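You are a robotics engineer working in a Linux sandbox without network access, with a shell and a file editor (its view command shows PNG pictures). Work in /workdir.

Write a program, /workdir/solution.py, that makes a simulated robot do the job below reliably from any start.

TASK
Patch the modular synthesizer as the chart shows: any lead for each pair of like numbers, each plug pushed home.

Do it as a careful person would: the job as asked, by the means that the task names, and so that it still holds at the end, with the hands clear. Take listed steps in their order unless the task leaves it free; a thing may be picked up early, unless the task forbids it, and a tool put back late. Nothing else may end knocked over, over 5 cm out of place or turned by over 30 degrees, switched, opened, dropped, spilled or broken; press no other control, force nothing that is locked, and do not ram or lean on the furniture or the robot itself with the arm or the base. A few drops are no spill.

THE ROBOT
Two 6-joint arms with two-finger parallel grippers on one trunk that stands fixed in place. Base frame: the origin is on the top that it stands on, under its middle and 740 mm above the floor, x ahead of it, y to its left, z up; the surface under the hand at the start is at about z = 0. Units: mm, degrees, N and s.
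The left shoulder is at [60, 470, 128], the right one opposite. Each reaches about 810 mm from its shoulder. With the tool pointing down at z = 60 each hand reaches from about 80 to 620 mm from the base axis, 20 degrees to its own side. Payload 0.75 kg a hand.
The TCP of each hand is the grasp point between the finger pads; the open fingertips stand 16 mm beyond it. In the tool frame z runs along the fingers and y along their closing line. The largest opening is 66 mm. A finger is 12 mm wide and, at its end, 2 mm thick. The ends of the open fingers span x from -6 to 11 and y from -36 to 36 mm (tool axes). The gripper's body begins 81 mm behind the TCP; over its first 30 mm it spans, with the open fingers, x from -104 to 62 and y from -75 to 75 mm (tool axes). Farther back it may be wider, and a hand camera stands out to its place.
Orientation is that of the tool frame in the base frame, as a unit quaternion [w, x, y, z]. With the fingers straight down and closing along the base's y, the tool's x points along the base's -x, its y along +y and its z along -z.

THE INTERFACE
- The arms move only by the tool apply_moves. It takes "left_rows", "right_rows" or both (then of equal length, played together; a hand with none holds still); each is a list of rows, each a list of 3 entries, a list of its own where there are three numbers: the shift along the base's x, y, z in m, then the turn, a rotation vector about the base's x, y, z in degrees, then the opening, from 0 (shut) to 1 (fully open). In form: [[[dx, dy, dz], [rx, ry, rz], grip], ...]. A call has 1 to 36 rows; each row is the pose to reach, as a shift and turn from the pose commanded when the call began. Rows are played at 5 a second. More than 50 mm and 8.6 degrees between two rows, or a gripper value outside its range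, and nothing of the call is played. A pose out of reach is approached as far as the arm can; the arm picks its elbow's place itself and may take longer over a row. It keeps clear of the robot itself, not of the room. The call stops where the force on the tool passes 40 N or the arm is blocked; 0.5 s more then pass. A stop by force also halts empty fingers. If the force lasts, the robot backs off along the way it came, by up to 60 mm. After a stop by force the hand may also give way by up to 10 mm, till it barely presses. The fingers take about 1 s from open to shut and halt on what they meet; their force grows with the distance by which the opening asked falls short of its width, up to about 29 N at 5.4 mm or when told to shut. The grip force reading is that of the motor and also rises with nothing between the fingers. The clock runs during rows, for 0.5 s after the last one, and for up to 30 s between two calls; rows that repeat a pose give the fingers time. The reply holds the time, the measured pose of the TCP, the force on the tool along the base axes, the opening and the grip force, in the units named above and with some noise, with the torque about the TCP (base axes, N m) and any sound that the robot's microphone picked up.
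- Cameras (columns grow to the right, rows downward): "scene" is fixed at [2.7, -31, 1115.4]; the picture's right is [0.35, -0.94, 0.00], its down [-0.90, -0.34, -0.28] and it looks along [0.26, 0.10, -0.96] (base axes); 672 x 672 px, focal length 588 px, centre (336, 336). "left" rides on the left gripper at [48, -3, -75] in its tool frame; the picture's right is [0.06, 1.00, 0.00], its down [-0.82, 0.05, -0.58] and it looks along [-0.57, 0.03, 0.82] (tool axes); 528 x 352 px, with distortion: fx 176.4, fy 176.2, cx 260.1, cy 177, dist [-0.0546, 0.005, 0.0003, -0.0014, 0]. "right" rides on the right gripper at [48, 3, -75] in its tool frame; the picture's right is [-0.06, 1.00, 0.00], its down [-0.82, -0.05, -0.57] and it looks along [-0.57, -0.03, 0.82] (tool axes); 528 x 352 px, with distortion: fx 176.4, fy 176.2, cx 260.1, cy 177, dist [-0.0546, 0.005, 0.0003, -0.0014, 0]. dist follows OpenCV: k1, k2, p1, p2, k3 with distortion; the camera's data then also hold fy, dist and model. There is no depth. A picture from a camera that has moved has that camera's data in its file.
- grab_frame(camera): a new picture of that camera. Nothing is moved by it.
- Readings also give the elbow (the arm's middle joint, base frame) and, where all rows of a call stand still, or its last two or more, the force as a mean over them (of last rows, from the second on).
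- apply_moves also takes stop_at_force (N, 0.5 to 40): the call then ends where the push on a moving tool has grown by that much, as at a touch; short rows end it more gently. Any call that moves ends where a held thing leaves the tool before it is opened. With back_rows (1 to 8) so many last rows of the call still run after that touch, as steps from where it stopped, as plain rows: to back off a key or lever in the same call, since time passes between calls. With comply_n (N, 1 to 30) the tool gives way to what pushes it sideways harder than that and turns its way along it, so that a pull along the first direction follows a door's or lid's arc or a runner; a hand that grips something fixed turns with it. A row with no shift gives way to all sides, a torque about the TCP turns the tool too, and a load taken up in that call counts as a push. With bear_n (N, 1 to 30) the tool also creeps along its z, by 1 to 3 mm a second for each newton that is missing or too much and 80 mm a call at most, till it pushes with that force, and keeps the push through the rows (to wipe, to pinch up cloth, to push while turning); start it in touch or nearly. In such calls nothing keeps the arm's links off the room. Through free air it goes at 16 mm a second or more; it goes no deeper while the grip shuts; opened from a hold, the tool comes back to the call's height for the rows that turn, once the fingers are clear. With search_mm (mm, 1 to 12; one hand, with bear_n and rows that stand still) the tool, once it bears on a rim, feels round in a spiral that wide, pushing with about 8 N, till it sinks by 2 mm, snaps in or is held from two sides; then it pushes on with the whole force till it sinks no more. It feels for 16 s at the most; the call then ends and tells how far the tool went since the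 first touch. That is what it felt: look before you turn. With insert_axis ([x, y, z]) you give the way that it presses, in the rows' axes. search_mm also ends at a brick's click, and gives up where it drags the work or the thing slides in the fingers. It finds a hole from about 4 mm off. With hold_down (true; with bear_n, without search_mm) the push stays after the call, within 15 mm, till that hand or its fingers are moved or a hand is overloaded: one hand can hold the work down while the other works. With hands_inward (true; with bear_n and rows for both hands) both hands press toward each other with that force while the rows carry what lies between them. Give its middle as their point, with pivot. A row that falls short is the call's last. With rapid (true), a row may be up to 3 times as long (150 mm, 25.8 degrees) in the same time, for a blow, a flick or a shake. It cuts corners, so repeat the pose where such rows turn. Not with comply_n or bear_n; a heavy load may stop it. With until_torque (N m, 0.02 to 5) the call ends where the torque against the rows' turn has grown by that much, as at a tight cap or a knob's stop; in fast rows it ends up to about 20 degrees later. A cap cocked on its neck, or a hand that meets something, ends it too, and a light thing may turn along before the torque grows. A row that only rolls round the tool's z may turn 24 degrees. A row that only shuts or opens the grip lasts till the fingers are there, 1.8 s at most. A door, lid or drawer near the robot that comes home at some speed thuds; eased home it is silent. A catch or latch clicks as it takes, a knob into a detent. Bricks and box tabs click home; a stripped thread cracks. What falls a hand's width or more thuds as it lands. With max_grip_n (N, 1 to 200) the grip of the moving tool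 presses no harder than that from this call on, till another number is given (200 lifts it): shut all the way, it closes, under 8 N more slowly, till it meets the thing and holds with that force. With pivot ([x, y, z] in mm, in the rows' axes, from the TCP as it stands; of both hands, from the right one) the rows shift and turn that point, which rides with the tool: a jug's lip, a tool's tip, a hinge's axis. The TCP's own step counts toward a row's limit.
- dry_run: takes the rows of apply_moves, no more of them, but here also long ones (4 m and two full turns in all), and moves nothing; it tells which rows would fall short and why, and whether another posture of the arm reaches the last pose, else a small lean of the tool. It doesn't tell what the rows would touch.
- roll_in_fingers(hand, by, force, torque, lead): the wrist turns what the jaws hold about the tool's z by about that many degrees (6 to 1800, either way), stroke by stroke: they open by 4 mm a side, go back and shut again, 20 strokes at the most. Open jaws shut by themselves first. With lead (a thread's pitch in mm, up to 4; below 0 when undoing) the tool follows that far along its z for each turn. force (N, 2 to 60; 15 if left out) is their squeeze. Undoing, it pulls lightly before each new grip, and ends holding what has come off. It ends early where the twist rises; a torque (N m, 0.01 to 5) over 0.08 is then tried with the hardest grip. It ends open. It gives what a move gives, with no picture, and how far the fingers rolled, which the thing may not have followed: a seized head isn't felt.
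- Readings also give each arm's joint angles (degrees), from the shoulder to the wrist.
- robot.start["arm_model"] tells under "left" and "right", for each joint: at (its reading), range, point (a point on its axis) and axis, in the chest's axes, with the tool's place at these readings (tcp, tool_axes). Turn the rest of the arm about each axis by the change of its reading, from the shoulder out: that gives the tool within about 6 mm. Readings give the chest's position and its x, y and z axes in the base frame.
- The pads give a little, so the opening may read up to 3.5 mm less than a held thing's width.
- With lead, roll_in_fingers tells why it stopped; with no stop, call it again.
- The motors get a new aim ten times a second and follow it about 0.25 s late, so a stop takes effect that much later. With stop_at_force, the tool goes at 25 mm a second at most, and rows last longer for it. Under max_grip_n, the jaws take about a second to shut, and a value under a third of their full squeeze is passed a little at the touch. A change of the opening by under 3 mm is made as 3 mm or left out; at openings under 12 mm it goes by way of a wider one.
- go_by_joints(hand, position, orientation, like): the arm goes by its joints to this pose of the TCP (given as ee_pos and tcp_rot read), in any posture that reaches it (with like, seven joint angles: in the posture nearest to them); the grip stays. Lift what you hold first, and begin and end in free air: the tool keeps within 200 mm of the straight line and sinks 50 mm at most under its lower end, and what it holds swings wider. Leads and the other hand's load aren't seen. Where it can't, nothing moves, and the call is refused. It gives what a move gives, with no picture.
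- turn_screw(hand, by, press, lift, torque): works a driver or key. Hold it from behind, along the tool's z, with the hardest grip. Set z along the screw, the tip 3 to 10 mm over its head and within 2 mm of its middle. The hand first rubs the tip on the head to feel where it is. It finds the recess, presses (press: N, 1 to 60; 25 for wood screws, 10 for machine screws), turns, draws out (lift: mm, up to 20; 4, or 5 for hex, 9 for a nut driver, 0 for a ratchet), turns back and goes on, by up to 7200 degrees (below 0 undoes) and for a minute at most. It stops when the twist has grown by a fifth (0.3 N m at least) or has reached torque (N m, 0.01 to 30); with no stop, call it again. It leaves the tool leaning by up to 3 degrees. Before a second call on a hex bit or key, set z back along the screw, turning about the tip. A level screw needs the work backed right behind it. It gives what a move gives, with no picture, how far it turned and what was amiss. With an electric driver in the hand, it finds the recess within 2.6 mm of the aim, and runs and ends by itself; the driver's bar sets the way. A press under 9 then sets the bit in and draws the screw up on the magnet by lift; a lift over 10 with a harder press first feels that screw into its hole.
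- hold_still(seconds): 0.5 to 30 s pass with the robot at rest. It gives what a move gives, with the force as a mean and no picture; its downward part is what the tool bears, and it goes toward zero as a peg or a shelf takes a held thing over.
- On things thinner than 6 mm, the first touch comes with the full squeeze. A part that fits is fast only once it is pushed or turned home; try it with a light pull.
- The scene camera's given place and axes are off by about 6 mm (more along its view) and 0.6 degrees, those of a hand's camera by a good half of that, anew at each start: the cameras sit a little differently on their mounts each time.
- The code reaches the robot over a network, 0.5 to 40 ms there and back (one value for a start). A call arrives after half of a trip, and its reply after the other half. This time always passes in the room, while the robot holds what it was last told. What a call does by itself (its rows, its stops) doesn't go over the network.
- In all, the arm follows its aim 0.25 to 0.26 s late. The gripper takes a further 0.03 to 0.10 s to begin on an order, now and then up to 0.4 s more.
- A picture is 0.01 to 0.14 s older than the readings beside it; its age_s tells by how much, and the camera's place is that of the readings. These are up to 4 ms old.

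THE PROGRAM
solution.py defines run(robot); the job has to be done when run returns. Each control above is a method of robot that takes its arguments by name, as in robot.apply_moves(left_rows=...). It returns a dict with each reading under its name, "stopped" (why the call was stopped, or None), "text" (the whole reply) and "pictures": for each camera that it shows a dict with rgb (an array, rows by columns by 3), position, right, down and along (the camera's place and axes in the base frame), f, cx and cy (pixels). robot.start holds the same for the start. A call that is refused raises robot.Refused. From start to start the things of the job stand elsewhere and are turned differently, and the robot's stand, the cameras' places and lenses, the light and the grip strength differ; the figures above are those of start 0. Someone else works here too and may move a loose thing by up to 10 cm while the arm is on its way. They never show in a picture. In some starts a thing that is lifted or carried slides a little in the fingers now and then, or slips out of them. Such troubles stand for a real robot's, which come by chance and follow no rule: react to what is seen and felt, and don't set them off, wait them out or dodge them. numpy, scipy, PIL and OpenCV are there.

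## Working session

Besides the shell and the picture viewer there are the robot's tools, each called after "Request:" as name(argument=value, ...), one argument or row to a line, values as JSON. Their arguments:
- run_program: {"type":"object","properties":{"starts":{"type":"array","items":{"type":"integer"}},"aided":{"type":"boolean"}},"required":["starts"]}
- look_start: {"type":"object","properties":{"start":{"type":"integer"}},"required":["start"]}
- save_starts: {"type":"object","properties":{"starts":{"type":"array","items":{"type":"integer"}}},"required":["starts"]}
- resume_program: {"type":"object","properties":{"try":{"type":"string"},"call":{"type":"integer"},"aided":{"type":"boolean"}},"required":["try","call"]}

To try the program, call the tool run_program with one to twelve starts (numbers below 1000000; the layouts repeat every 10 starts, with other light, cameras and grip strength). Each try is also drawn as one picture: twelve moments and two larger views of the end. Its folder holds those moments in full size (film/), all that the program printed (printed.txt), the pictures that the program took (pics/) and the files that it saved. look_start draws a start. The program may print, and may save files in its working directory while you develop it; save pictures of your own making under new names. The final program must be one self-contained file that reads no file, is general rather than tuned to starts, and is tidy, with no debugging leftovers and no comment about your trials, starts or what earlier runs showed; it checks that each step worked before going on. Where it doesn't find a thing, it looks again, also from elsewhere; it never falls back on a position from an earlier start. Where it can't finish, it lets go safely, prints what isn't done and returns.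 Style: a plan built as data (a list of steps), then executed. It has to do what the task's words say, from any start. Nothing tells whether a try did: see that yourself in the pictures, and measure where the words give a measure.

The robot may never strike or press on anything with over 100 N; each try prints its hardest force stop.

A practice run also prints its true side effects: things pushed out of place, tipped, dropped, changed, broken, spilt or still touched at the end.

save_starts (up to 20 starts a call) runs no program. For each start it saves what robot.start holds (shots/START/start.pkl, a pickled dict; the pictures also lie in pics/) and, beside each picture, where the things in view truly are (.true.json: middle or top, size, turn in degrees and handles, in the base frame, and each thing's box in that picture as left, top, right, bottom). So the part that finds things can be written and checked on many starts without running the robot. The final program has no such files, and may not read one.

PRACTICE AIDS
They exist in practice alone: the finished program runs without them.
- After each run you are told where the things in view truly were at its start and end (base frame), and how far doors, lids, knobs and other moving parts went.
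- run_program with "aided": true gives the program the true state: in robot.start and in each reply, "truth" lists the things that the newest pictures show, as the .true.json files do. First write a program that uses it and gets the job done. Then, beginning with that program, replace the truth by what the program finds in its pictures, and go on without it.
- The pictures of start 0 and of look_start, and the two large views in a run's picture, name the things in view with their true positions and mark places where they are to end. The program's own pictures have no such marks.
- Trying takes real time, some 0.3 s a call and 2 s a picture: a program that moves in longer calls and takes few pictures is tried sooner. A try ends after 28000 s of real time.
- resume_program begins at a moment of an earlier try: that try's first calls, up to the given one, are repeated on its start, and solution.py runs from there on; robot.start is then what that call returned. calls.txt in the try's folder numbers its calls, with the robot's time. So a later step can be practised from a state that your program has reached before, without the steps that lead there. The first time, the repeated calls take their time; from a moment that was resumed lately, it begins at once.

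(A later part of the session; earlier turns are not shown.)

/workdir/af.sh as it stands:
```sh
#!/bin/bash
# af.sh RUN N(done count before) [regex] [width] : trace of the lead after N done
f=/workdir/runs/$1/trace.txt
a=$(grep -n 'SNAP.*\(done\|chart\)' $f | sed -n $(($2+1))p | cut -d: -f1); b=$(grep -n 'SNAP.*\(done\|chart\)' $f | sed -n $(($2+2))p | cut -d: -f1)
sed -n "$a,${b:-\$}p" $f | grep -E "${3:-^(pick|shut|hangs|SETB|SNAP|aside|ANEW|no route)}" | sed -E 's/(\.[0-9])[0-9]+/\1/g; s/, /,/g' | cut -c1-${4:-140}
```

```bash
cd /workdir && cat src/20_arm.py src/60_room.py
```

```text
# ---------------------------------------------------------------- the arms

FULL_OPENING = 66.0
FRICTION = np.array([0.19, 0.58, 0.43, 0.10, 0.10, 0.25])    # degrees by which each joint trails its command
SAG = np.array([0.0, 0.14, 0.15, 0.45, 0.2, 0.0])            # degrees that each motor gives for each N m
FLEX = np.array([0.0, 0.02, -0.05, -0.17, -0.14, 0.0])       # the same between motor and link
GIVE = np.array([0.64, 0.28, 0.26, 0.98, 0.5, 1.0])          # degrees of command that raise 1 N m against a stop
MASSES = (0.8, 0.85, 0.85)                                   # upper arm, forearm and hand, kg
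ROOM = 85.0                                                  # how far an upper arm may lean out toward the walls
STILL = 0.05                                                 # a joint that turns less counts as standing
SHOULDER, WRIST = 1, [3, 4]
ERROR_SIZES = np.array([3, 1, 1, 5, 4, 4] + [4] * 3 + [0.5] * 3 + [2, 2, 1] + [0.3, 0.3, 0.1], float)


class Model:
    """An arm's kinematics, as its motors tell them and as they truly are.

    errors holds what is found by looking: six joint offsets, and shift and turn of the camera and of the base.
    """

    def __init__(self, start, side):
        model = start['arm_model'][side]
        points = np.array(model['point'], float)
        self.shoulder = points[1] + np.round(start['chest position'])
        self.sign = float(np.sign(model['axis'][0][2]))
        upper = spin(2, -self.sign * model['at'][0]) @ (points[3] - points[1])
        self.upper = norm(upper)
        self.crank = np.degrees(np.arctan2(upper[0], upper[2])) - model['at'][1]
        self.fore = norm(points[5] - points[3])
        self.hand = norm(model['tcp'] - points[5])
        self.limits = np.delete(np.array(model['range'], float), 2, axis=0).T + [[4], [-4]]
        self.limits[0, [2, 4]] = self.crank + 18, 9.0    # neither elbow nor wrist quite straight
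        self.errors = np.zeros(len(ERROR_SIZES))
        self.mount = self.forward(np.delete(model['at'], 2)).inverse() @ Picture(start['pictures'][side]).frame

    def links(self, q):
        """Axes after each joint, and the places of elbow, wrist and TCP."""
        axes, now = [], np.eye(3)
        for j, (axis, sign) in enumerate(zip((2, 1, 1, 2, 1, 2), (self.sign, 1, 1, self.sign, 1, self.sign))):
            now = now @ spin(axis, sign * q[..., j])
            axes.append(now)
        elbow = self.shoulder + axes[1] @ spin(1, self.crank)[:, 2] * self.upper
        wrist = elbow + axes[2][..., 2] * self.fore
        return axes, elbow, wrist, wrist + now[..., 2] * self.hand

    def forward(self, q):
        axes, _, _, tcp = self.links(q)
        return Frame(tcp, axes[-1])

    def load(self, q):
        """The torque of the arm's weight on each joint."""
        axes, elbow, wrist, tcp = self.links(q)
        centres = (0.3 * self.shoulder + 0.7 * elbow, 0.45 * elbow + 0.55 * wrist, 0.48 * wrist + 0.52 * tcp)
        joints = ((1, 0, self.shoulder, axes[1][..., 1]), (2, 1, elbow, axes[2][..., 1]),
                  (3, 2, wrist, self.sign * axes[3][..., 2]), (4, 2, wrist, axes[4][..., 1]))
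        torque = np.zeros(q.shape)
        for j, first, at, axis in joints:
            lever = sum(m * (c - at) for m, c in zip(MASSES[first:], centres[first:])) * 9.81e-3
            torque[..., j] = lever[..., 0] * axis[..., 1] - lever[..., 1] * axis[..., 0]
        return torque

    def inverse(self, pose):
        """Joint angles for a pose; not numbers where it is too far."""
        w = pose.p - pose.axes[..., 2] * self.hand - self.shoulder
        d = np.where(norm(w) < self.upper + self.fore, np.maximum(norm(w), 30), np.nan)
        bend = np.degrees(np.arccos((d * d - self.upper ** 2 - self.fore ** 2) / (2 * self.upper * self.fore)))
        lift = np.degrees(np.arctan2(norm(w[..., :2]), w[..., 2])
                          - np.arccos((d * d + self.upper ** 2 - self.fore ** 2) / (2 * d * self.upper)))
        m = np.swapaxes(spin(2, bearing(w)) @ spin(1, lift + bend), -1, -2) @ pose.axes
        return np.stack([self.sign * bearing(w), lift - self.crank, bend + self.crank, self.sign * bearing(m[..., 2]),
                         np.degrees(np.arccos(np.clip(m[..., 2, 2], -1, 1))),
                         self.sign * np.degrees(np.arctan2(m[..., 2, 1], -m[..., 2, 0]))], -1)

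    def base(self):
        axes, foot = turn(self.errors[15:18]), self.shoulder * [1, 1, 0]
        return Frame(foot + self.errors[12:15] - axes @ foot, axes)

    def true_pose(self, q):
        pose, base = self.forward(q + self.errors[:6] + FLEX * self.load(q)), self.base()
        return Frame(base.out(pose.p), base.axes @ pose.axes)

    def joints_for(self, pose):
        """The readings at which the tool truly has that pose."""
        base = self.base()
        q = self.inverse(Frame(base.into(pose.p), base.axes.T @ pose.axes)) - self.errors[:6]
        return q - FLEX * self.load(q)

    def camera(self):
        """The camera in the tool's frame."""
        return Frame(self.mount.p + self.errors[6:9], turn(self.errors[9:12]) @ self.mount.axes)

    def margins(self, q):
        """How far joint angles are within their limits, and the upper arm within the room that it has."""
        lean = self.links(q)[0][1][..., 1, 2:] * self.upper * np.sign(self.shoulder[1])
        return np.concatenate([q - self.limits[0], self.limits[1] - q, (ROOM - lean) / 5], -1)

    def admits(self, pose):
        return bool((self.margins(self.joints_for(pose)) > 0).all())

    def is_easy(self, pose):
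        """Whether the arm takes that pose with its wrist well bent, and off the pole at the robot's middle."""
        q = self.joints_for(pose)
        _, _, wrist, _ = self.links(q)
        return self.margins(q).min() > 1 and q[..., 4].min() > 25 and norm(wrist[..., :2]).min() > 38

    def allows(self, q):
        """Whether a path of joint angles stays within the limits, or at least gets no further beyond them."""
        margins = self.margins(q)
        return bool((margins > np.fmin(margins[0] - 1, 0)).all())

    def levers(self, q, point):
        """The torque on each joint for each newton along x, y and z at a point of the tool."""
        poses = self.forward(q + np.vstack([np.zeros(6), 0.01 * np.eye(6)]))
        places = poses.p + poses.axes @ point
        return (places[1:] - places[0]) / np.radians(0.01) / 1000


class Arm:
    """Moves one arm to true poses, making up for the sag and the friction of its joints."""

    def __init__(self, robot, side):
        self.robot, self.side, self.sense = robot, side, SIDES[side]
        self.model = Model(robot.start, side)
        self.read(robot.start)
        self.command = self.resting(self.q)
        self.opening = self.width

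    def read(self, reply):
        """Take in a reply; the finely read TCP sharpens the coarsely read joint angles."""
        self.reply = reply
        q = np.delete(np.array(reply[self.side + '_joint angles'], float), 2)
        places = self.model.forward(q + np.vstack([np.zeros(6), 0.01 * np.eye(6)])).p
        slope = (places[1:] - places[0]) / 0.01
        self.q = q + slope @ np.linalg.solve(slope.T @ slope + np.eye(3), reply[self.side + '_ee_pos'] - places[0])
        self.width = float(reply[self.side + '_grip_width'])
        self.force = np.array(reply.get(self.side + '_mean force', reply[self.side + '_force']), float)

    @property
    def pose(self):
        return self.model.true_pose(self.q)

    def rows(self, commands):
        now, then = self.model.forward(self.command), self.model.forward(np.array(commands))
        grip = float(np.clip(self.opening / FULL_OPENING, 0, 1))
        turns = turn_vector(then.axes @ now.axes.T)
        return {self.side + '_rows': [[((p - now.p) / 1000).tolist(), w.tolist(), grip] for p, w in zip(then.p, turns)]}

    def played(self, reply, lag):
        """Take in the reply to a move. A joint that has moved freely trails its command by the lag that was meant."""
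        before = self.q
        self.read(reply)
        rest = self.resting(self.q)
        trace('play', self, self.command - rest)    #DEV
        if reply['stopped']:
            self.command = rest
        elif lag is not None:
            standing = np.abs(self.q - before) < STILL
            self.command = rest + np.where(standing, np.clip(self.command - rest, -FRICTION, FRICTION), lag)

    def play(self, commands, lag=None):
        perform({self: commands}, {self: lag})

    def strides(self, commands):
        """How long each step between commands is, in rows."""
        poses = self.model.forward(commands)
        turns = turn_vector(poses.axes[1:] @ np.swapaxes(poses.axes[:-1], 1, 2))
        return np.maximum(norm(np.diff(poses.p, axis=0)) / 49, norm(turns) / 8.4)

    def resting(self, q):
        """The command under which the joints would stand at q if they had no friction."""
        return q - SAG * self.model.load(q)

    def lags(self, path):
        """How far the command has to lead, for each step of a path of joint angles."""
        lags = [np.clip(self.command - self.resting(self.q), -FRICTION, FRICTION)]
        for step in np.diff(path, axis=0):
            lags.append(lags[-1] + (FRICTION * np.sign(step) - lags[-1]) * np.minimum(np.abs(step) / STILL, 1))
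        return np.array(lags[1:])

    def route(self, stations, counts=None):
        """Joint angles, row by row, through stations (x, y, z, heading, tilt, bank); None if the arm can't.

        The hand goes straight where it can; elsewhere the joints turn evenly.
        """
        counts = row_counts(stations) if counts is None else counts
        path = self.model.joints_for(pose_at(stations[:1]))
        for a, b, n in zip(stations, stations[1:], counts):
            straight = self.model.joints_for(pose_at(np.linspace(a, b, n + 1)))
            for leg in (straight, np.linspace(straight[0], straight[-1], n + 1)):
                if (self.model.allows(np.vstack([path[:1], leg])) and np.abs(np.diff(leg, axis=0)).max() < 25
                        and self.model.true_pose(leg).p[:, 2].min() > min(a[2], b[2]) - 15):
                    path = np.vstack([path, leg[1:]])
                    break
            else:
                return None
        return path

    def station(self, pose=None):
        """A pose as a station. Headings are counted within half a turn of the way that the arm points."""
        pose = self.pose if pose is None else pose
        angles = angles_of(pose.axes)
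        outward = bearing(pose.p - pose.axes[:, 2] * self.model.hand - self.model.shoulder)
        return np.r_[pose.p, outward + wrap(angles[0] - outward), angles[1:]]

    def reaches(self, *stations):
        return self.route([self.station(), *stations]) is not None

    def may(self, *stations):
        """Whether the robot, which keeps clear of itself, would go all the way."""
        q = self.route([self.station(), *stations])
        reply = self.robot.dry_run(**self.rows(q[::-(len(q) // 12 + 1)][::-1]))
        _T['calls'] += 1    #DEV
        return 'fall short' not in reply['text']

    def go(self, *stations, **manner):
        travel({self: stations}, **manner)

    def settle(self, station, within):
        """Go gently to a station, and again if the hand comes to rest too far off it."""
        for _ in range(4):
            self.go(station, pace=0.5, rest=2)
            trace('settle', self.pose.p - station[:3])    #DEV
            if norm(self.pose.p - station[:3]) < within:
                break

    def nudge(self, step):
        """Turn some joints a little; the others are left where their friction holds them best."""
        lag = FRICTION * np.sign(step)
        self.play([self.resting(self.q + step) + lag] * 2, lag)

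    def slopes(self, point):
        """How far a point of the tool truly moves for each degree of each joint."""
        poses = self.model.true_pose(self.q + np.vstack([np.zeros(6), 0.01 * np.eye(6)]))
        places = poses.p + poses.axes @ point
        return (places[1:] - places[0]) / 0.01

    def landing(self, point, height):
        """Where a point of the tool comes to that height if the shoulder alone lowers it."""
        here, way = self.pose.out(point), self.slopes(point)[SHOULDER]
        return here + way * (height - here[2]) / way[2]

    def lower(self, point, by):
        self.nudge(np.eye(6)[SHOULDER] * -by / self.slopes(point)[SHOULDER, 2])

    def feel_down(self, point, lowest, force):
        """Lower a point of the tool bit by bit, till it is that low or bears with that force."""
        for _ in range(9):
            if self.pose.out(point)[2] < lowest or self.force[2] > force:
                break
            self.lower(point, 1.8)

    def take_aim(self, point, target, clearance, within):
        """Turn the wrist till a point of the tool, when lowered, will land on the target."""
        for _ in range(7):
            miss = self.landing(point, target[2]) - target
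            trace('aim', miss[:2], self.pose.out(point)[2] - target[2])    #DEV
            if norm(miss) < within:
                break
            slopes, step = self.slopes(point), np.zeros(6)
            shifts = (slopes[WRIST] - np.outer(slopes[WRIST, 2] / slopes[SHOULDER, 2], slopes[SHOULDER]))[:, :2]
            step[WRIST] = -np.linalg.solve(shifts @ shifts.T + 0.1 * np.eye(2), shifts @ miss[:2])
            short = target[2] + clearance - (self.pose.out(point) + step @ slopes)[2]
            step[SHOULDER] = (short + 1.5) / slopes[SHOULDER, 2] if short > 0 else 0
            self.nudge(step)

    def press(self, pose, point, forces):
        """Held up at about that pose, bear through a point of the tool on what holds it, with a force for each row."""
        q = self.model.joints_for(pose)
        self.play(self.resting(q) + GIVE * (forces @ self.model.levers(q, point).T))

    def grip(self, opening):
        """Ease the joints and move the fingers."""
        self.opening = opening
        self.play([self.resting(self.q)] * 2)

    def look(self):
        """A new picture from this hand, placed where the camera truly is."""
        reply = self.robot.grab_frame(camera=self.side)
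        _T['truth'] = reply.get('truth')    #DEV
        picture = Picture(reply['pictures'][self.side])
        picture.q, picture.side, picture.width, picture.tool = self.q, self.side, self.width, self.pose
        picture.raw = picture.frame    #DEV
        picture.frame = self.pose @ self.model.camera()
        keep(picture, self)    #DEV
        return picture


def row_counts(stations, pace=1.0):
    """How many rows each leg between stations takes."""
    legs = np.diff(np.array(stations, float), axis=0)
    return np.ceil(np.maximum(norm(legs[:, :3]) / 36, norm(legs[:, 3:]) / 6.5) / pace + 1e-6).astype(int)


def perform(commands, lags):
    """Play equally many joint commands for each arm, in as many rows and calls as that takes."""
    paths = {arm: np.vstack([arm.command, own]) for arm, own in commands.items()}
    while (splits := np.max([arm.strides(path) for arm, path in paths.items()], axis=0).astype(int) + 1).max() > 1:
        paths = {arm: np.vstack([path[0]] + [np.linspace(a, b, n + 1)[1:] for a, b, n in zip(path, path[1:], splits)])
                 for arm, path in paths.items()}
    for part in np.array_split(1 + np.arange(len(splits)), (len(splits) + 35) // 36):
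        rows = {name: value for arm, path in paths.items() for name, value in arm.rows(path[part]).items()}
        reply = next(iter(paths)).robot.apply_moves(**rows)
        for arm, path in paths.items():
            arm.command = path[part[-1]]
        if reply['stopped']:
            break
    for arm in paths:
        arm.played(reply, lags[arm])
    return reply


def travel(ways, pace=1.0, rest=0):
    """Move arms through free air together, each through its own stations."""
    ways = {arm: [arm.station(), *stations] for arm, stations in ways.items()}
    counts = np.max([row_counts(stations, pace) for stations in ways.values()], axis=0)
    commands, lags = {}, {}
    for arm, stations in ways.items():
        q = arm.route(stations, counts)
        if q is None:
            trace('no route', arm.side, np.array(stations))    #DEV
            raise Setback(f'the {arm.side} arm does not reach')
        q = np.pad(q, ((0, rest), (0, 0)), 'edge')
        lead = arm.lags(q)
        commands[arm], lags[arm] = arm.resting(q[1:]) + lead, lead[-1]
    reply = perform(commands, lags)
    if reply['stopped'] or any(norm(stations[-1][:3] - arm.pose.p) > 30 for arm, stations in ways.items()):
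        raise Setback('an arm was held up')


# ---------------------------------------------------------------- keeping clear

def box_points(low, high):
    """Points all over the faces of a box."""
    spans = [np.linspace(a, b, int((b - a) / 18) + 2) for a, b in zip(low, high)]
    points = np.array(list(itertools.product(*spans)))
    return points[((points == low) | (points == high)).any(1)]


# Fingers, rails, motor and the two camera brackets, in the tool's frame.
HAND = np.vstack([box_points((-4, -16, -2), (9, 16, 10)), box_points((-9, -38, -30), (12, 38, -20)),
                  box_points((-14, -62, -65), (14, 62, -45)), box_points((-30, -75, -115), (30, 75, -78)),
                  box_points((-35, -35, -235), (35, 35, -115)), box_points((-104, -26, -135), (-30, 26, -90)),
                  box_points((30, -15, -95), (63, 15, -62))])


def off_case(panel, points):
    """How far points are, at least, from the synthesizer with its knobs."""
    x, y, z = np.moveaxis(panel.into(points), -1, 0)
    return np.max([x - CASE_BACK, CASE_FRONT - x, np.abs(y) - CASE_HALF_WIDTH, z - np.where(x > 45, 18, 4)], axis=0)


def off_chart(chart, points):
    """How far points are, at least, from the chart with its stand."""
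    x, y, z = np.moveaxis(chart.into(points), -1, 0)
    return np.max([x - CHART_LENGTH, np.abs(y) - CHART_HALF_WIDTH, z], axis=0)


def on_open_table(place):
    """Whether a place is well away from the walls, and off the feet of the robot's pole and arms."""
    x, y = place[0], abs(place[1])
    return x < 650 and y < 440 and np.hypot(x, y) > 60 and (x > 165 or y < 360)
```

```bash
cd /workdir && cat src/10_geometry.py src/05_dev.py; cat dev/p12.py mk.sh mock.sh sm.sh dev/ed.py
```

```text
import collections
import copy
import functools
import itertools
import time

import cv2
import numpy as np
from scipy import ndimage as ndi
from scipy.optimize import least_squares
from scipy.spatial.transform import Rotation

SIDES = {'left': 1, 'right': -1}
UP = np.array([0.0, 0.0, 1.0])


class Setback(Exception):
    """A step did not work."""


# ---------------------------------------------------------------- geometry

def unit(v):
    v = np.asarray(v, float)
    return v / np.maximum(np.linalg.norm(v, axis=-1, keepdims=True), 1e-9)


def norm(v):
    return np.linalg.norm(v, axis=-1)


def wrap(degrees):
    return (degrees + 180) % 360 - 180


def bearing(v):
    return np.degrees(np.arctan2(v[..., 1], v[..., 0]))


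def level(degrees):
    """The level unit vector with that bearing."""
    return spin(2, degrees)[..., 0]


def spin(axis, degrees):
    """Rotation matrices about axis 0, 1 or 2."""
    a = np.radians(degrees)
    i, j = (axis + 1) % 3, (axis + 2) % 3
    m = np.zeros(np.shape(a) + (3, 3))
    m[..., axis, axis] = 1
    m[..., i, i] = m[..., j, j] = np.cos(a)
    m[..., j, i] = np.sin(a)
    m[..., i, j] = -m[..., j, i]
    return m


def turn(vector):
    return Rotation.from_rotvec(vector, degrees=True).as_matrix()


def turn_vector(matrix):
    return Rotation.from_matrix(matrix).as_rotvec(degrees=True)


def attitude(heading, tilt, bank=0.0):
    """Tool axes: the fingers lean by tilt from straight down toward the heading; the camera is on the other side."""
    return spin(2, heading) @ spin(0, bank) @ spin(1, 180 - np.asarray(tilt))


def angles_of(axes):
    """Heading, tilt and bank of tool axes."""
    heading, bank, pitch = Rotation.from_matrix(axes).as_euler('ZXY', degrees=True)
    return np.array([heading, wrap(180 - pitch), bank])


def grid(xs, ys, z=0.0):
    x, y = np.meshgrid(xs, ys, indexing='ij')
    return np.dstack([x, y, np.full(x.shape, z)])


def peak(score):
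    """Place (between the samples) and height of a map's maximum; None if that lies on the border."""
    i, j = np.unravel_index(score.argmax(), score.shape)
    if not (0 < i < score.shape[0] - 1 and 0 < j < score.shape[1] - 1):
        return None
    shift = [0.5 * (a - c) / min(a - 2 * b + c, -1e-9) for a, b, c in (score[i - 1:i + 2, j], score[i, j - 1:j + 2])]
    return np.array([i, j]) + shift, score[i, j]


def tone_of(rgb):
    """A colour as lightness and two hues, such that light and shade count for little."""
    return np.log(np.asarray(rgb, np.float32) + 18) @ np.float32([[0.2, 0.7, 0.4], [0.2, -0.7, 0.4], [0.2, 0, -0.8]])


class Frame:
    """A place with axes; or a stack of them."""

    def __init__(self, p, axes):
        self.p, self.axes = np.array(p, float), np.array(axes, float)

    def out(self, points):
        return np.asarray(points, float) @ self.axes.T + self.p

    def into(self, points):
        return (np.asarray(points, float) - self.p) @ self.axes

    def __matmul__(self, other):
        return Frame(self.p + self.axes @ other.p, self.axes @ other.axes)

    def inverse(self):
        return Frame(-self.p @ self.axes, self.axes.T)

    def shifted(self, by):
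        return Frame(self.p + by, self.axes)


def pose_at(station):
    """The tool's pose at a station: x, y, z, heading, tilt and bank."""
    station = np.asarray(station, float)
    return Frame(station[..., :3], attitude(*station[..., 3:].T))


def station_for(place, point, heading, tilt, bank=0.0):
    """The station that puts a point of the tool at a place."""
    return np.r_[place - attitude(heading, tilt, bank) @ point, heading, tilt, bank]


class Picture:
    """A picture with its lens and the place of its camera."""

    def __init__(self, data):
        self.rgb = np.asarray(data['rgb'])
        u, _, vt = np.linalg.svd(np.array([data['right'], data['down'], data['along']], float).T)
        self.frame = Frame(data['position'], u @ vt)
        self.lens = np.array([[data['f'], 0, data['cx']], [0, data.get('fy', data['f']), data['cy']], [0, 0, 1.0]])
        self.dist = np.array(data.get('dist', np.zeros(5)), float)

    def placed(self, frame):
        other = copy.copy(self)
        other.frame = frame
        return other

    def image_of(self, local):
        """Pixels of points given in the camera's own axes."""
        z = np.maximum(local[..., 2], 1e-3)
        x, y = local[..., 0] / z, local[..., 1] / z
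        k1, k2, p1, p2, k3 = self.dist
        r = x * x + y * y
        g = 1 + r * (k1 + r * (k2 + r * k3))
        u = x * g + 2 * p1 * x * y + p2 * (r + 2 * x * x)
        v = y * g + p1 * (r + 2 * y * y) + 2 * p2 * x * y
        return np.stack([u * self.lens[0, 0] + self.lens[0, 2], v * self.lens[1, 1] + self.lens[1, 2]], -1)

    def pixel(self, points):
        return self.image_of(self.frame.into(points))

    def shows(self, points, margin=1):
        uv = self.pixel(points)
        return ((uv > margin) & (uv < np.array(self.rgb.shape[1::-1]) - 1 - margin)).all(-1)

    def ray(self, uv):
        uv = np.asarray(uv, float)
        flat = cv2.undistortPointsIter(uv.reshape(-1, 1, 2), self.lens, self.dist, None, None, (3, 40, 1e-6))[:, 0]
        return unit(np.c_[flat, np.ones(len(flat))] @ self.frame.axes.T).reshape(uv.shape[:-1] + (3,))

    def on_level(self, uv, z):
        d = self.ray(uv)
        return self.frame.p + d * ((z - self.frame.p[2]) / d[..., 2:3])

    def sample(self, points, image=None, how=cv2.INTER_LINEAR):
        """What the picture, or an image of its size, shows at a two-dimensional array of points."""
        uv = np.clip(self.pixel(points), -1e4, 1e4).astype(np.float32)
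        return cv2.remap(self.rgb if image is None else image, uv[..., 0], uv[..., 1], how)

    def tones(self):
        """The picture in tones."""
        return tone_of(cv2.GaussianBlur(self.rgb.astype(np.float32), (0, 0), 0.6))
import pickle, time, sys
_T = {'log': [], 'pics': [], 'notes': {}, 't0': time.time()}
def _fmt(a):
    import numpy as np
    if hasattr(a, 'side') and hasattr(a, 'reply'):
        return f"{a.side} t={a.reply['time']:.1f} at {np.round(a.station(),1).tolist()} F {a.force.tolist()} w {a.width}"
    if isinstance(a, np.ndarray): return str(np.round(a, 2).tolist())
    if isinstance(a, (float, np.floating)): return f'{a:.2f}'
    return str(a)
def trace(*a):
    line = ' '.join(_fmt(x) for x in a)
    if a[0] == 'play':
        _T['calls'] = _T.get('calls', 0) + (a[1].reply is not _T.get('reply'))
        _T['reply'] = a[1].reply
        extra = [l for l in a[1].reply['text'].split('\n') if not l.startswith(('left_', 'right_', 'chest', 'time', 'stops so far')) and 'joints allow' not in l]
        line = f"  #{_T['calls']} " + line + (' !! ' + ' | '.join(extra) if extra else '')
    _T['log'].append(line)
def keep(picture, arm):
    import copy
    _T['calls'] = _T.get('calls', 0) + 1
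    picture.n = len(_T['pics'])
    _T['pics'].append(dict(rgb=picture.rgb, lens=picture.lens, dist=picture.dist, p=picture.frame.p, axes=picture.frame.axes, q=picture.q, side=picture.side,
        width=picture.width, raw=(picture.raw.p, picture.raw.axes), tool=(arm.pose.p, arm.pose.axes), who=sys._getframe(2).f_code.co_name, call=_T['calls'], truth=_T.get('truth')))
    _T['log'].append(f"  #{_T['calls']} pic {picture.n} {picture.side} {_T['pics'][-1]['who']}")
def note(k, v):
    _T['notes'].setdefault(k, []).append(v)
def dump():
    import cv2
    open('trace.txt', 'w').write('\n'.join(_T['log']) + '\n')
    pics = [dict(p, rgb=cv2.imencode('.png', p['rgb'])[1]) for p in _T['pics']]
    pickle.dump(dict(pics=pics, notes=_T['notes']), open('log.pkl', 'wb'))
def _pack(x):
    import numpy as np
    n = type(x).__name__
    if n == 'Arm': return ('@arm', x.side)
    if n in ('Frame', 'Plug'): return ('@' + n, _pack(x.__dict__))
    if isinstance(x, np.ndarray): return ('@arr', x.tolist(), str(x.dtype))
    if isinstance(x, dict): return ('@dict', [(_pack(k), _pack(v)) for k, v in x.items()])
    if isinstance(x, (list, tuple, set)): return ('@' + n, [_pack(v) for v in x])
    return x.item() if isinstance(x, np.generic) else x
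def _unpack(x, job):
    import numpy as np
    if not isinstance(x, tuple): return x
    k = x[0][1:]
    if k == 'arm': return job.arms[x[1]]
    if k in ('Frame', 'Plug'):
        o = globals()[k].__new__(globals()[k]); o.__dict__.update(_unpack(x[1], job)); return o
    if k == 'arr': return np.array(x[1], x[2])
    if k == 'dict': return {_unpack(a, job): _unpack(b, job) for a, b in x[1]}
    return {'list': list, 'tuple': tuple, 'set': set}[k](_unpack(v, job) for v in x[1])
def snap(job, label):
    d = {k: v for k, v in job.__dict__.items() if k not in ('robot', 'arms', 'sightings') and not callable(v)}
    arms = {s: (a.model.errors, a.command, a.opening) for s, a in job.arms.items()}
    note('snap', (_T.get('calls', 0), label, _pack((d, arms))))
    trace('SNAP', _T.get('calls', 0), label)
def restore(robot):
    robot.start = {**robot.start, **_START}
    job = Job(robot)
    d, arms = _unpack(_SNAP[2], job)
    job.__dict__.update(d)
    for s, (e, c, o) in arms.items():
        job.arms[s].model.errors, job.arms[s].command, job.arms[s].opening = e, c, o
    _T['calls'] = _SNAP[0]
    return job
def note_start(robot):
    import numpy as np
    def plain(x):
        return {k: plain(v) for k, v in x.items()} if isinstance(x, dict) else np.asarray(x).tolist()
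    st = robot.start
    note('start', {'arm_model': plain(st['arm_model']), 'pictures': {s: plain(dict(st['pictures'][s], rgb=[[[0, 0, 0]]])) for s in ('left', 'right')}})
def watch(job, n=3):
    if not _T.get('watch'): return
    out = []
    for i in range(n):
        r = job.robot.hold_still(seconds=0.85); _T['calls'] += 1
        out.append([t['centre'] for t in r['truth'] if 'plug' in t['name'] and t['centre'][2] > 90])
    trace('watch', out)
def scene(job):
    job.robot.grab_frame(camera='scene'); _T['calls'] += 1
def truly(plug, arm=None):
    import numpy as np
    truth = arm.reply.get('truth') if arm else _T.get('truth')
    near = [t for t in truth or [] if 'plug' in t['name'] and np.linalg.norm(t['centre'] - plug.at(2)) < 20]
    return 'T ' + ' '.join(f"{t['name'][:3]} {np.round(t['centre'] - plug.at(2)).astype(int).tolist()} z{t['centre'][2]:.0f} tilt {t.get('tilt')}/{np.degrees(np.arccos(-plug.axis[2])):.0f}" for t in near) if near else ''

_run=run
def run(robot):
    global TRIES
    TRIES=5
    try:
        if '_SNAP' in globals():
            job=_T['job']=restore(robot); _T['first']=4
            if _SNAP[1]=='half': _T['first']=4+7*[i for i in range(10) if job.ends_home(i)<2][0]+6
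        else: note_start(robot)
        _run(robot)
    finally: dump()
#!/bin/bash
# mk.sh dev-main...
cd /workdir && cat src/05_dev.py src/[1-7]*.py "$@" > solution.py && python3 -c "import runpy; runpy.run_path('solution.py')"
#!/bin/bash
cd /workdir; (python3 dev/mock.py $1 $2 0 1 2 3 4 2>&1 | tail -${3:-14}) & (python3 dev/mock.py $1 $2 5 6 7 8 9 2>&1 | tail -${3:-14}); wait
#!/bin/bash
# sm.sh RUN: one summary per start
for d in /workdir/runs/$1*; do f=$d/trace.txt
echo "== ${d##*/} done $(grep -c 'SNAP.*done' $f) pecks $(grep -c ^peck $f) hangs $(grep -c '^hangs' $f) rock $(grep -cE '^push (21|24|28) ' $f) nosnap $(grep -c '^seated.*False' $f) anew $(grep -c ^ANEW $f) picks $(grep -c '^pick [0-9]' $f) noway $(grep -c '^pick no' $f)"
grep -E '^(SETBACK|END)|!!' $f | sed -E 's# ?\|? ?head pan, tilt: \[[^]]*\] ?\|?##' | grep -vE '!! ?(heard: snap)?$' | sed -E 's/ play .*!!//' | cut -c1-${2:-150} | uniq -c | cut -c6- | head -${3:-12}; done
def sub(f,a,b,n=1):
    s=open(f).read(); assert s.count(a)>=1,(f,a[:60]); open(f,'w').write(s.replace(a,b) if n==0 else s.replace(a,b,n))
def between(f,a,b,new):
    s=open(f).read(); i=s.index(a); j=s.index(b,i) if b else len(s); open(f,'w').write(s[:i]+new+s[j:])
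G,A,PA,CH,V,RO,J=['src/%s.py'%n for n in '10_geometry 20_arm 30_panel 40_chart 50_plugs 60_room 70_job'.split()]
```

```bash
cd /workdir && ./sm.sh 042 130 9; cat dev/t62.py; cat dev/t61.py
```

```text
== 042_start12345 done 10 pecks 22 hangs 12 rock 9 nosnap 0 anew 0 picks 13 noway 0
 2   #915 heard: thud
== 042_start45 done 10 pecks 20 hangs 12 rock 7 nosnap 0 anew 0 picks 12 noway 0
== 042_start48 done 10 pecks 24 hangs 12 rock 4 nosnap 0 anew 0 picks 11 noway 0
== 042_start52 done 10 pecks 21 hangs 12 rock 5 nosnap 0 anew 0 picks 10 noway 0
== 042_start53 done 10 pecks 29 hangs 11 rock 5 nosnap 0 anew 0 picks 16 noway 0
 1   #219 right hand out of reach, approached as far as the arm can: row 17 (row 17: the arm would meet the robot's body; short by 9.
 1   #313 right hand out of reach, approached as far as the arm can: row 17 (row 17: the arm would meet the robot's body; short by 12
 1   #478 right hand out of reach, approached as far as the arm can: row 17 (row 17: the arm would meet the robot's body; short by 10
 1   #953 right hand out of reach, approached as far as the arm can: row 17 (row 17: the arm would meet the robot's body; short by 6.
 1   #994 right hand out of reach, approached as far as the arm can: row 17 (row 17: the arm would meet the robot's body; short by 11
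== 042_start54 done 4 pecks 30 hangs 11 rock 2 nosnap 1 anew 0 picks 5 noway 0
 1 SETBACK plug_second 0 a plug has not snapped home
 1   #401 heard: pop
 3 SETBACK take_other_end 3 no plug is seen hanging still
 1 SETBACK plug_second 4 the right arm does not reach
 4 SETBACK free_lead 4 the right arm does not reach
 5 SETBACK give_up None the right arm does not reach
== 042_start55 done 9 pecks 18 hangs 12 rock 3 nosnap 0 anew 0 picks 11 noway 0
 5 SETBACK take_lead 9 no free lead is to be had
== 042_start59 done 3 pecks 6 hangs 6 rock 0 nosnap 0 anew 1 picks 4 noway 0
 1 SETBACK take_other_end 3 no plug is seen hanging still
 4 SETBACK take_other_end 3 the left arm does not reach
== 042_start7044 done 10 pecks 26 hangs 10 rock 5 nosnap 0 anew 0 picks 10 noway 0
 1   #141 right hand out of reach, approached as far as the arm can: row 1 (row 1: the arm would meet the robot's body; short by 4.0 
 1   #149 right hand out of reach, approached as far as the arm can: row 1 (row 1: the arm would meet the robot's body; short by 5.0 
 1 SETBACK take_lead 1 an arm was held up
 1   #152 right hand out of reach, approached as far as the arm can: row 1 (row 1: the arm would meet the robot's body; short by 5.0 
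== 042_start871238 done 10 pecks 51 hangs 15 rock 11 nosnap 1 anew 0 picks 11 noway 0
 1 SETBACK plug_second 2 a plug does not find its jack
 1   #559 heard: pop
 1 SETBACK plug_second 2 a plug has not snapped home
 1   #631 heard: pop
import sys; sys.path.insert(0,'dev')
from mock import *
R=Mock(0,0,0); job=Job(R); a,b=job.arms.values(); rng=np.random.default_rng(1); out=[]
def ev(l,s):
    A,B=pose_at(mirrored(a,l)),pose_at(mirrored(b,s)); cam=A@a.model.camera(); p=Picture(R.start['pictures']['left']).placed(cam); c=B.out(WELL_HELD.centre)
    d=cam.p-c; uv=p.pixel(c); ang=wrap(bearing(d)+s[3]); el=np.degrees(np.arcsin(unit(d)[2]))
    return A,B,norm(d),uv,ang,el
def show(l,s):
    A,B,d,uv,ang,el=ev(l,s); qa,qb=a.model.joints_for(A),b.model.joints_for(B)
    print(l,s,'d %.0f'%d,uv.round(),'ang %.0f el %.0f'%(ang,el),'gap %.0f'%norm(A.out(HAND)[:,None]-B.out(HAND)).min(),'plugs %.0f'%norm(A.p-B.p),'bend %.0f %.0f'%(qa[4],qb[4]),'m %.0f %.0f'%(a.model.margins(qa).min(),b.model.margins(qb).min()))
show((230,58,255,-45,50),(230,58,215,-45,50))
for i in range(60000):
    l=tuple(int(v) for v in rng.integers([36,-2,42,-16,7],[54,14,58,-5,12])*5); s=tuple(int(v) for v in np.r_[rng.integers([40,2,40,-14],[52,12,46,-6])*5,50])
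    A,B,d,uv,ang,el=ev(l,s)
    if d<165 and 62<ang<95 and el<32 and 195<uv[1]<290 and 35<abs(uv[0]-260)<150 and norm(A.p-B.p)>78:
        qa,qb=a.model.joints_for(A),b.model.joints_for(B)
        if min(qa[4],qb[4])>22 and min(a.model.margins(qa).min(),b.model.margins(qb).min())>10 and norm(A.out(HAND)[:,None]-B.out(HAND)).min()>42: out.append((d,l,s))
for d,l,s in sorted(out)[::len(out)//14]: show(l,s)
import sys,re,glob,numpy as np
S=[];Z=[];M=[]
for d in sorted(sum([glob.glob(f'runs/{a}*') for a in sys.argv[1:]],[])):
    seq=[]
    for l in open(d+'/trace.txt'):
        if l.startswith('peck'): v=[eval(x) for x in re.findall(r'\[.*?\]',l)]; seq.append(v[1]+[v[2][2]])
        if l.startswith('seated'):
            if 'True' in l: Z.append(seq[-1][2:]); M+=[s[2] for s in seq[:-1]]; S.append(seq)
            seq=[]
        if l.startswith('SETB'): seq=[]
print(len(S),np.bincount([len(s) for s in S]))
print('in ',np.histogram([z[0] for z in Z],np.arange(-7,-2.4,.5))[0],'miss',np.histogram(M,np.arange(-3,1.1,.5))[0])
print('shallow',[z for z in Z if z[0]>-3.6])
print(' '.join(f'{len(s)}:({s[-1][0]:.1f},{s[-1][1]:.1f})' for s in S if len(s)>1))
```

```bash
cd /workdir && ./af.sh runs/042_start871238 2 '^(aside|hold|peck|push|seated|SETB|jack)' 120 | head -70; echo; ./af.sh runs/042_start54 0 '^(aside|hold|peck|push|seated|SETB|jack)' 120 | head -40
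```

```text
grep: /workdir/runs/runs/042_start871238/trace.txt: No such file or directory
grep: /workdir/runs/runs/042_start871238/trace.txt: No such file or directory
sed: -e expression #1, char 1: unknown command: ','
grep: /workdir/runs/runs/042_start54/trace.txt: No such file or directory
grep: /workdir/runs/runs/042_start54/trace.txt: No such file or directory
sed: -e expression #1, char 1: unknown command: ','
```

```bash
cd /workdir && ./af.sh 042_start871238 2 '^(aside|hold|peck|push|seated|SETB|jack)' 90 | head -64; echo; grep -E '^(aside|hold|peck|push|seated|SETB|jack)' runs/042_start54/trace.txt | cut -c1-90 | head -36
```

```text
hold 0.7 [0.3,1.3] 0.7 53.1 8.8 
hold 0.7 [6.1,-1.8] -1.2 52.3 8.8 
aside right 0.6 [4.8,-0.7] 53.9 -2.1
aside left 0.5 [-0.1,1.2] 51.9 0.2
hold 0.6 [4.8,-1.9] 0.1 53.9 8.8 
jack [-0.1,-0.4,0.0]
peck [0.0,0.0] [0.2,0.2,-4.5] [0.1,-1.6,5.9]
push 10 [-1.8,0.1,-3.4] -1.0 [1.8,3.6,8.5] None 
push 19 [-1.8,0.1,-5.3] -0.8 [0.9,2.4,20.3] None 
push 21 [-0.9,0.0,-10.9] -0.7 [1.4,3.2,19.4] snap 
seated 8 True
hold 0.7 [-0.1,1.1] -0.1 51.9 8.8 
jack [-0.3,0.5,0.0]
peck [0.0,0.0] [0.8,-0.1,-0.7] [-1.0,1.5,6.3]
peck [-1.5,0.0] [-1.0,-0.1,-0.8] [-3.6,6.6,6.8]
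peck [2.5,0.0] [3.7,0.6,-1.5] [0.0,0.3,6.7]
peck [-3.0,0.0] [-3.3,-0.1,-0.7] [-1.6,6.2,7.2]
peck [2.0,0.0] [2.7,0.0,-0.8] [-0.7,5.6,6.9]
peck [-0.5,1.0] [-0.4,2.3,-1.1] [-2.1,1.7,6.7]
peck [-1.0,0.0] [0.3,1.2,-1.3] [-1.7,6.1,8.3]
peck [-1.0,-1.0] [-0.5,0.3,-1.4] [-1.7,6.4,6.4]
peck [1.0,-1.5] [1.5,-1.4,-1.6] [-2.5,4.2,7.1]
peck [-2.0,-1.0] [-2.3,0.2,-1.7] [-2.3,2.2,6.8]
hold 0.6 [-0.1,0.7] -0.4 51.9 9.0 
peck [0.0,0.0] [0.1,-0.4,-1.5] [-1.5,2.5,6.6]
peck [-1.5,0.0] [-1.5,0.0,-1.3] [-1.0,6.4,6.6]
peck [2.0,0.0] [3.0,2.2,-1.2] [-1.6,5.9,6.9]
peck [2.0,0.0] [2.3,0.8,-1.3] [-1.0,6.2,7.8]
peck [2.0,-0.5] [1.6,-0.3,-1.1] [-1.4,4.0,6.1]
peck [-3.5,0.0] [-4.1,-1.6,-1.3] [-1.1,3.9,6.5]
peck [-3.0,0.5] [-1.7,1.1,-1.4] [-2.6,5.1,6.3]
peck [-3.5,0.0] [-3.9,1.3,-1.7] [-2.1,6.2,6.4]
peck [4.0,-0.5] [4.8,-0.0,-1.4] [-1.8,6.4,6.1]
peck [0.0,1.0] [1.2,2.1,-1.9] [-1.8,4.5,7.6]
SETBACK plug_second 2 a plug does not find its jack
push -8 [0.1,-0.0,0.1] 0.0 [-0.7,-1.4,-7.6] None 
push -14 [0.0,-0.1,0.0] 0.0 [-0.2,1.6,-13.0] None 
push -20 [0.3,-0.3,1.0] -0.1 [-1.1,-1.3,-19.0] None 
push -26 [0.5,-0.2,2.4] -0.2 [-1.1,-0.0,-21.2] None 
push -32 [10.0,16.4,45.4] 4.5 [0.5,2.4,-2.1] pop 
hold 0.7 [-0.1,0.7] -0.0 51.9 9.0 
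hold 0.7 [0.7,2.6] 1.3 53.2 9.2 
aside left 0.5 [2.9,2.5] 49.3 4.6
aside right 0.6 [0.4,3.9] 55.4 -1.7
hold 0.6 [0.4,2.2] -0.3 55.4 9.2 
jack [1.0,-0.5,0.0]
peck [0.0,0.0] [-0.3,0.2,-4.1] [-1.6,-4.3,6.9]
push 10 [-0.2,0.0,-4.3] -0.7 [0.5,2.8,10.2] None 
push 19 [-0.2,-0.1,-8.3] -0.3 [0.5,0.1,19.2] None 
push 21 [-0.1,-0.0,-10.2] -0.2 [-0.9,-1.8,22.3] snap 
seated 8 True
hold 0.6 [2.9,2.6] 2.0 49.3 9.0 
peck [0.0,0.0] [-0.3,-1.8,-4.4] [-0.3,6.0,6.7]
push 10 [0.5,-0.0,-0.3] -0.7 [1.2,0.6,13.8] None 
push 19 [6.2,1.9,-5.4] -0.8 [6.2,-6.3,18.4] None 
push 21 [10.1,9.8,-20.1] 0.4 [3.2,-0.8,15.6] None 
seated 7 False
SETBACK plug_second 2 a plug has not snapped home
push -8 [0.1,0.0,0.1] 0.0 [-0.9,-0.2,-6.3] None 
push -14 [0.0,0.0,0.1] -0.0 [-0.3,0.4,-14.4] None 
push -20 [0.1,0.1,0.3] -0.0 [-0.0,-0.4,-19.9] None 
push -26 [1.6,0.2,2.0] -0.1 [0.3,1.2,-22.2] None 
push -32 [10.6,16.1,45.0] 4.1 [0.2,0.0,-2.2] pop 
hold 0.7 [-1.3,3.5] 3.5 53.1 9.2 

hold 0.72 [5.86, -2.16] -0.48 51.79 9.10 T red [-4, 0, -1] z239 tilt 7/2
hold 0.75 [0.64, -1.25] -0.96 53.23 8.80 T red [-4, -3, -1] z243 tilt 4/3
aside left 0.63 [4.71, -1.27] 56.72 -3.81
aside right 0.53 [1.35, -1.13] 49.89 2.49
hold 0.66 [4.71, -2.71] -0.03 56.72 9.10 T red [-3, -1, -1] z78 tilt 1/1
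jack [0.09, 0.31, 0.0]
peck [0.0, 0.0] [0.45, 0.2, -6.32] [-0.7, 1.7, 5.7]
push 10 [-0.28, -0.15, -2.76] -0.24 [1.81, -1.96, 7.48] None T red [-3, -1, -1] z59 tilt 1
push 19 [-0.33, 0.24, -8.47] -0.10 [3.15, -7.4, 13.95] snap T red [-3, -2, -1] z53 tilt 0/
seated 3 True
hold 0.64 [1.35, -0.93] 0.31 49.89 8.80 T red [-6, -1, 0] z80 tilt 5/0
jack [-0.16, -0.16, 0.0]
peck [0.0, 0.0] [0.71, 0.29, -1.55] [-1.5, -3.5, 6.8]
peck [-1.5, 0.0] [-1.52, 0.88, -1.66] [-1.8, -4.1, 7.2]
peck [-1.0, -0.5] [-1.22, 0.57, -1.55] [-0.9, -2.9, 6.2]
peck [2.5, 0.0] [2.68, 1.13, -1.48] [-2.0, -3.7, 6.9]
peck [0.0, -1.0] [0.8, -2.39, -1.65] [-2.0, -7.6, 8.1]
peck [-3.0, -0.5] [-2.83, -1.23, -1.81] [-1.5, -2.3, 6.7]
peck [2.5, -0.5] [4.29, -0.54, -1.48] [-0.6, -2.1, 6.1]
peck [1.5, -0.5] [1.54, -0.62, -1.52] [-1.9, -3.3, 6.5]
peck [-1.0, -1.0] [-1.25, 0.23, -1.96] [-2.8, -5.8, 8.1]
peck [-4.0, 0.5] [-3.67, -1.02, -1.7] [-1.5, -7.4, 6.4]
hold 0.63 [1.34, -1.27] -0.34 49.88 9.10 T red [-6, 0, 0] z79 tilt 8/0
peck [0.0, 0.0] [0.66, 0.94, -1.51] [-2.0, -0.4, 6.2]
peck [-1.0, 0.0] [-0.49, -0.96, -1.83] [-2.2, -5.1, 6.5]
peck [-2.0, 0.0] [-1.7, 1.37, -1.72] [-2.0, -2.4, 6.4]
peck [2.0, -0.5] [3.36, -0.24, -1.58] [-2.2, -6.7, 7.5]
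peck [-2.5, -0.5] [-1.62, -0.22, -2.14] [0.5, -4.7, 6.7]
peck [1.5, -0.5] [2.4, -2.12, -1.82] [-1.4, -3.4, 6.1]
peck [1.5, 0.0] [1.89, -0.96, -2.31] [-2.6, -6.3, 7.9]
peck [-3.5, 0.0] [-2.7, 0.63, -2.85] [-1.8, -6.0, 6.7]
peck [-4.0, -0.5] [-3.31, -0.41, -3.06] [-2.1, -6.2, 6.2]
push 10 [3.96, -0.47, -1.61] 0.47 [1.85, 0.09, 12.55] None T red [-7, -1, 1] z65 tilt 26/0
push 19 [11.14, -6.77, -17.47] -0.57 [3.96, 4.9, 14.94] None T red [-8, 0, 5] z54 tilt 67/
seated 4 False
SETBACK plug_second 0 a plug has not snapped home
```

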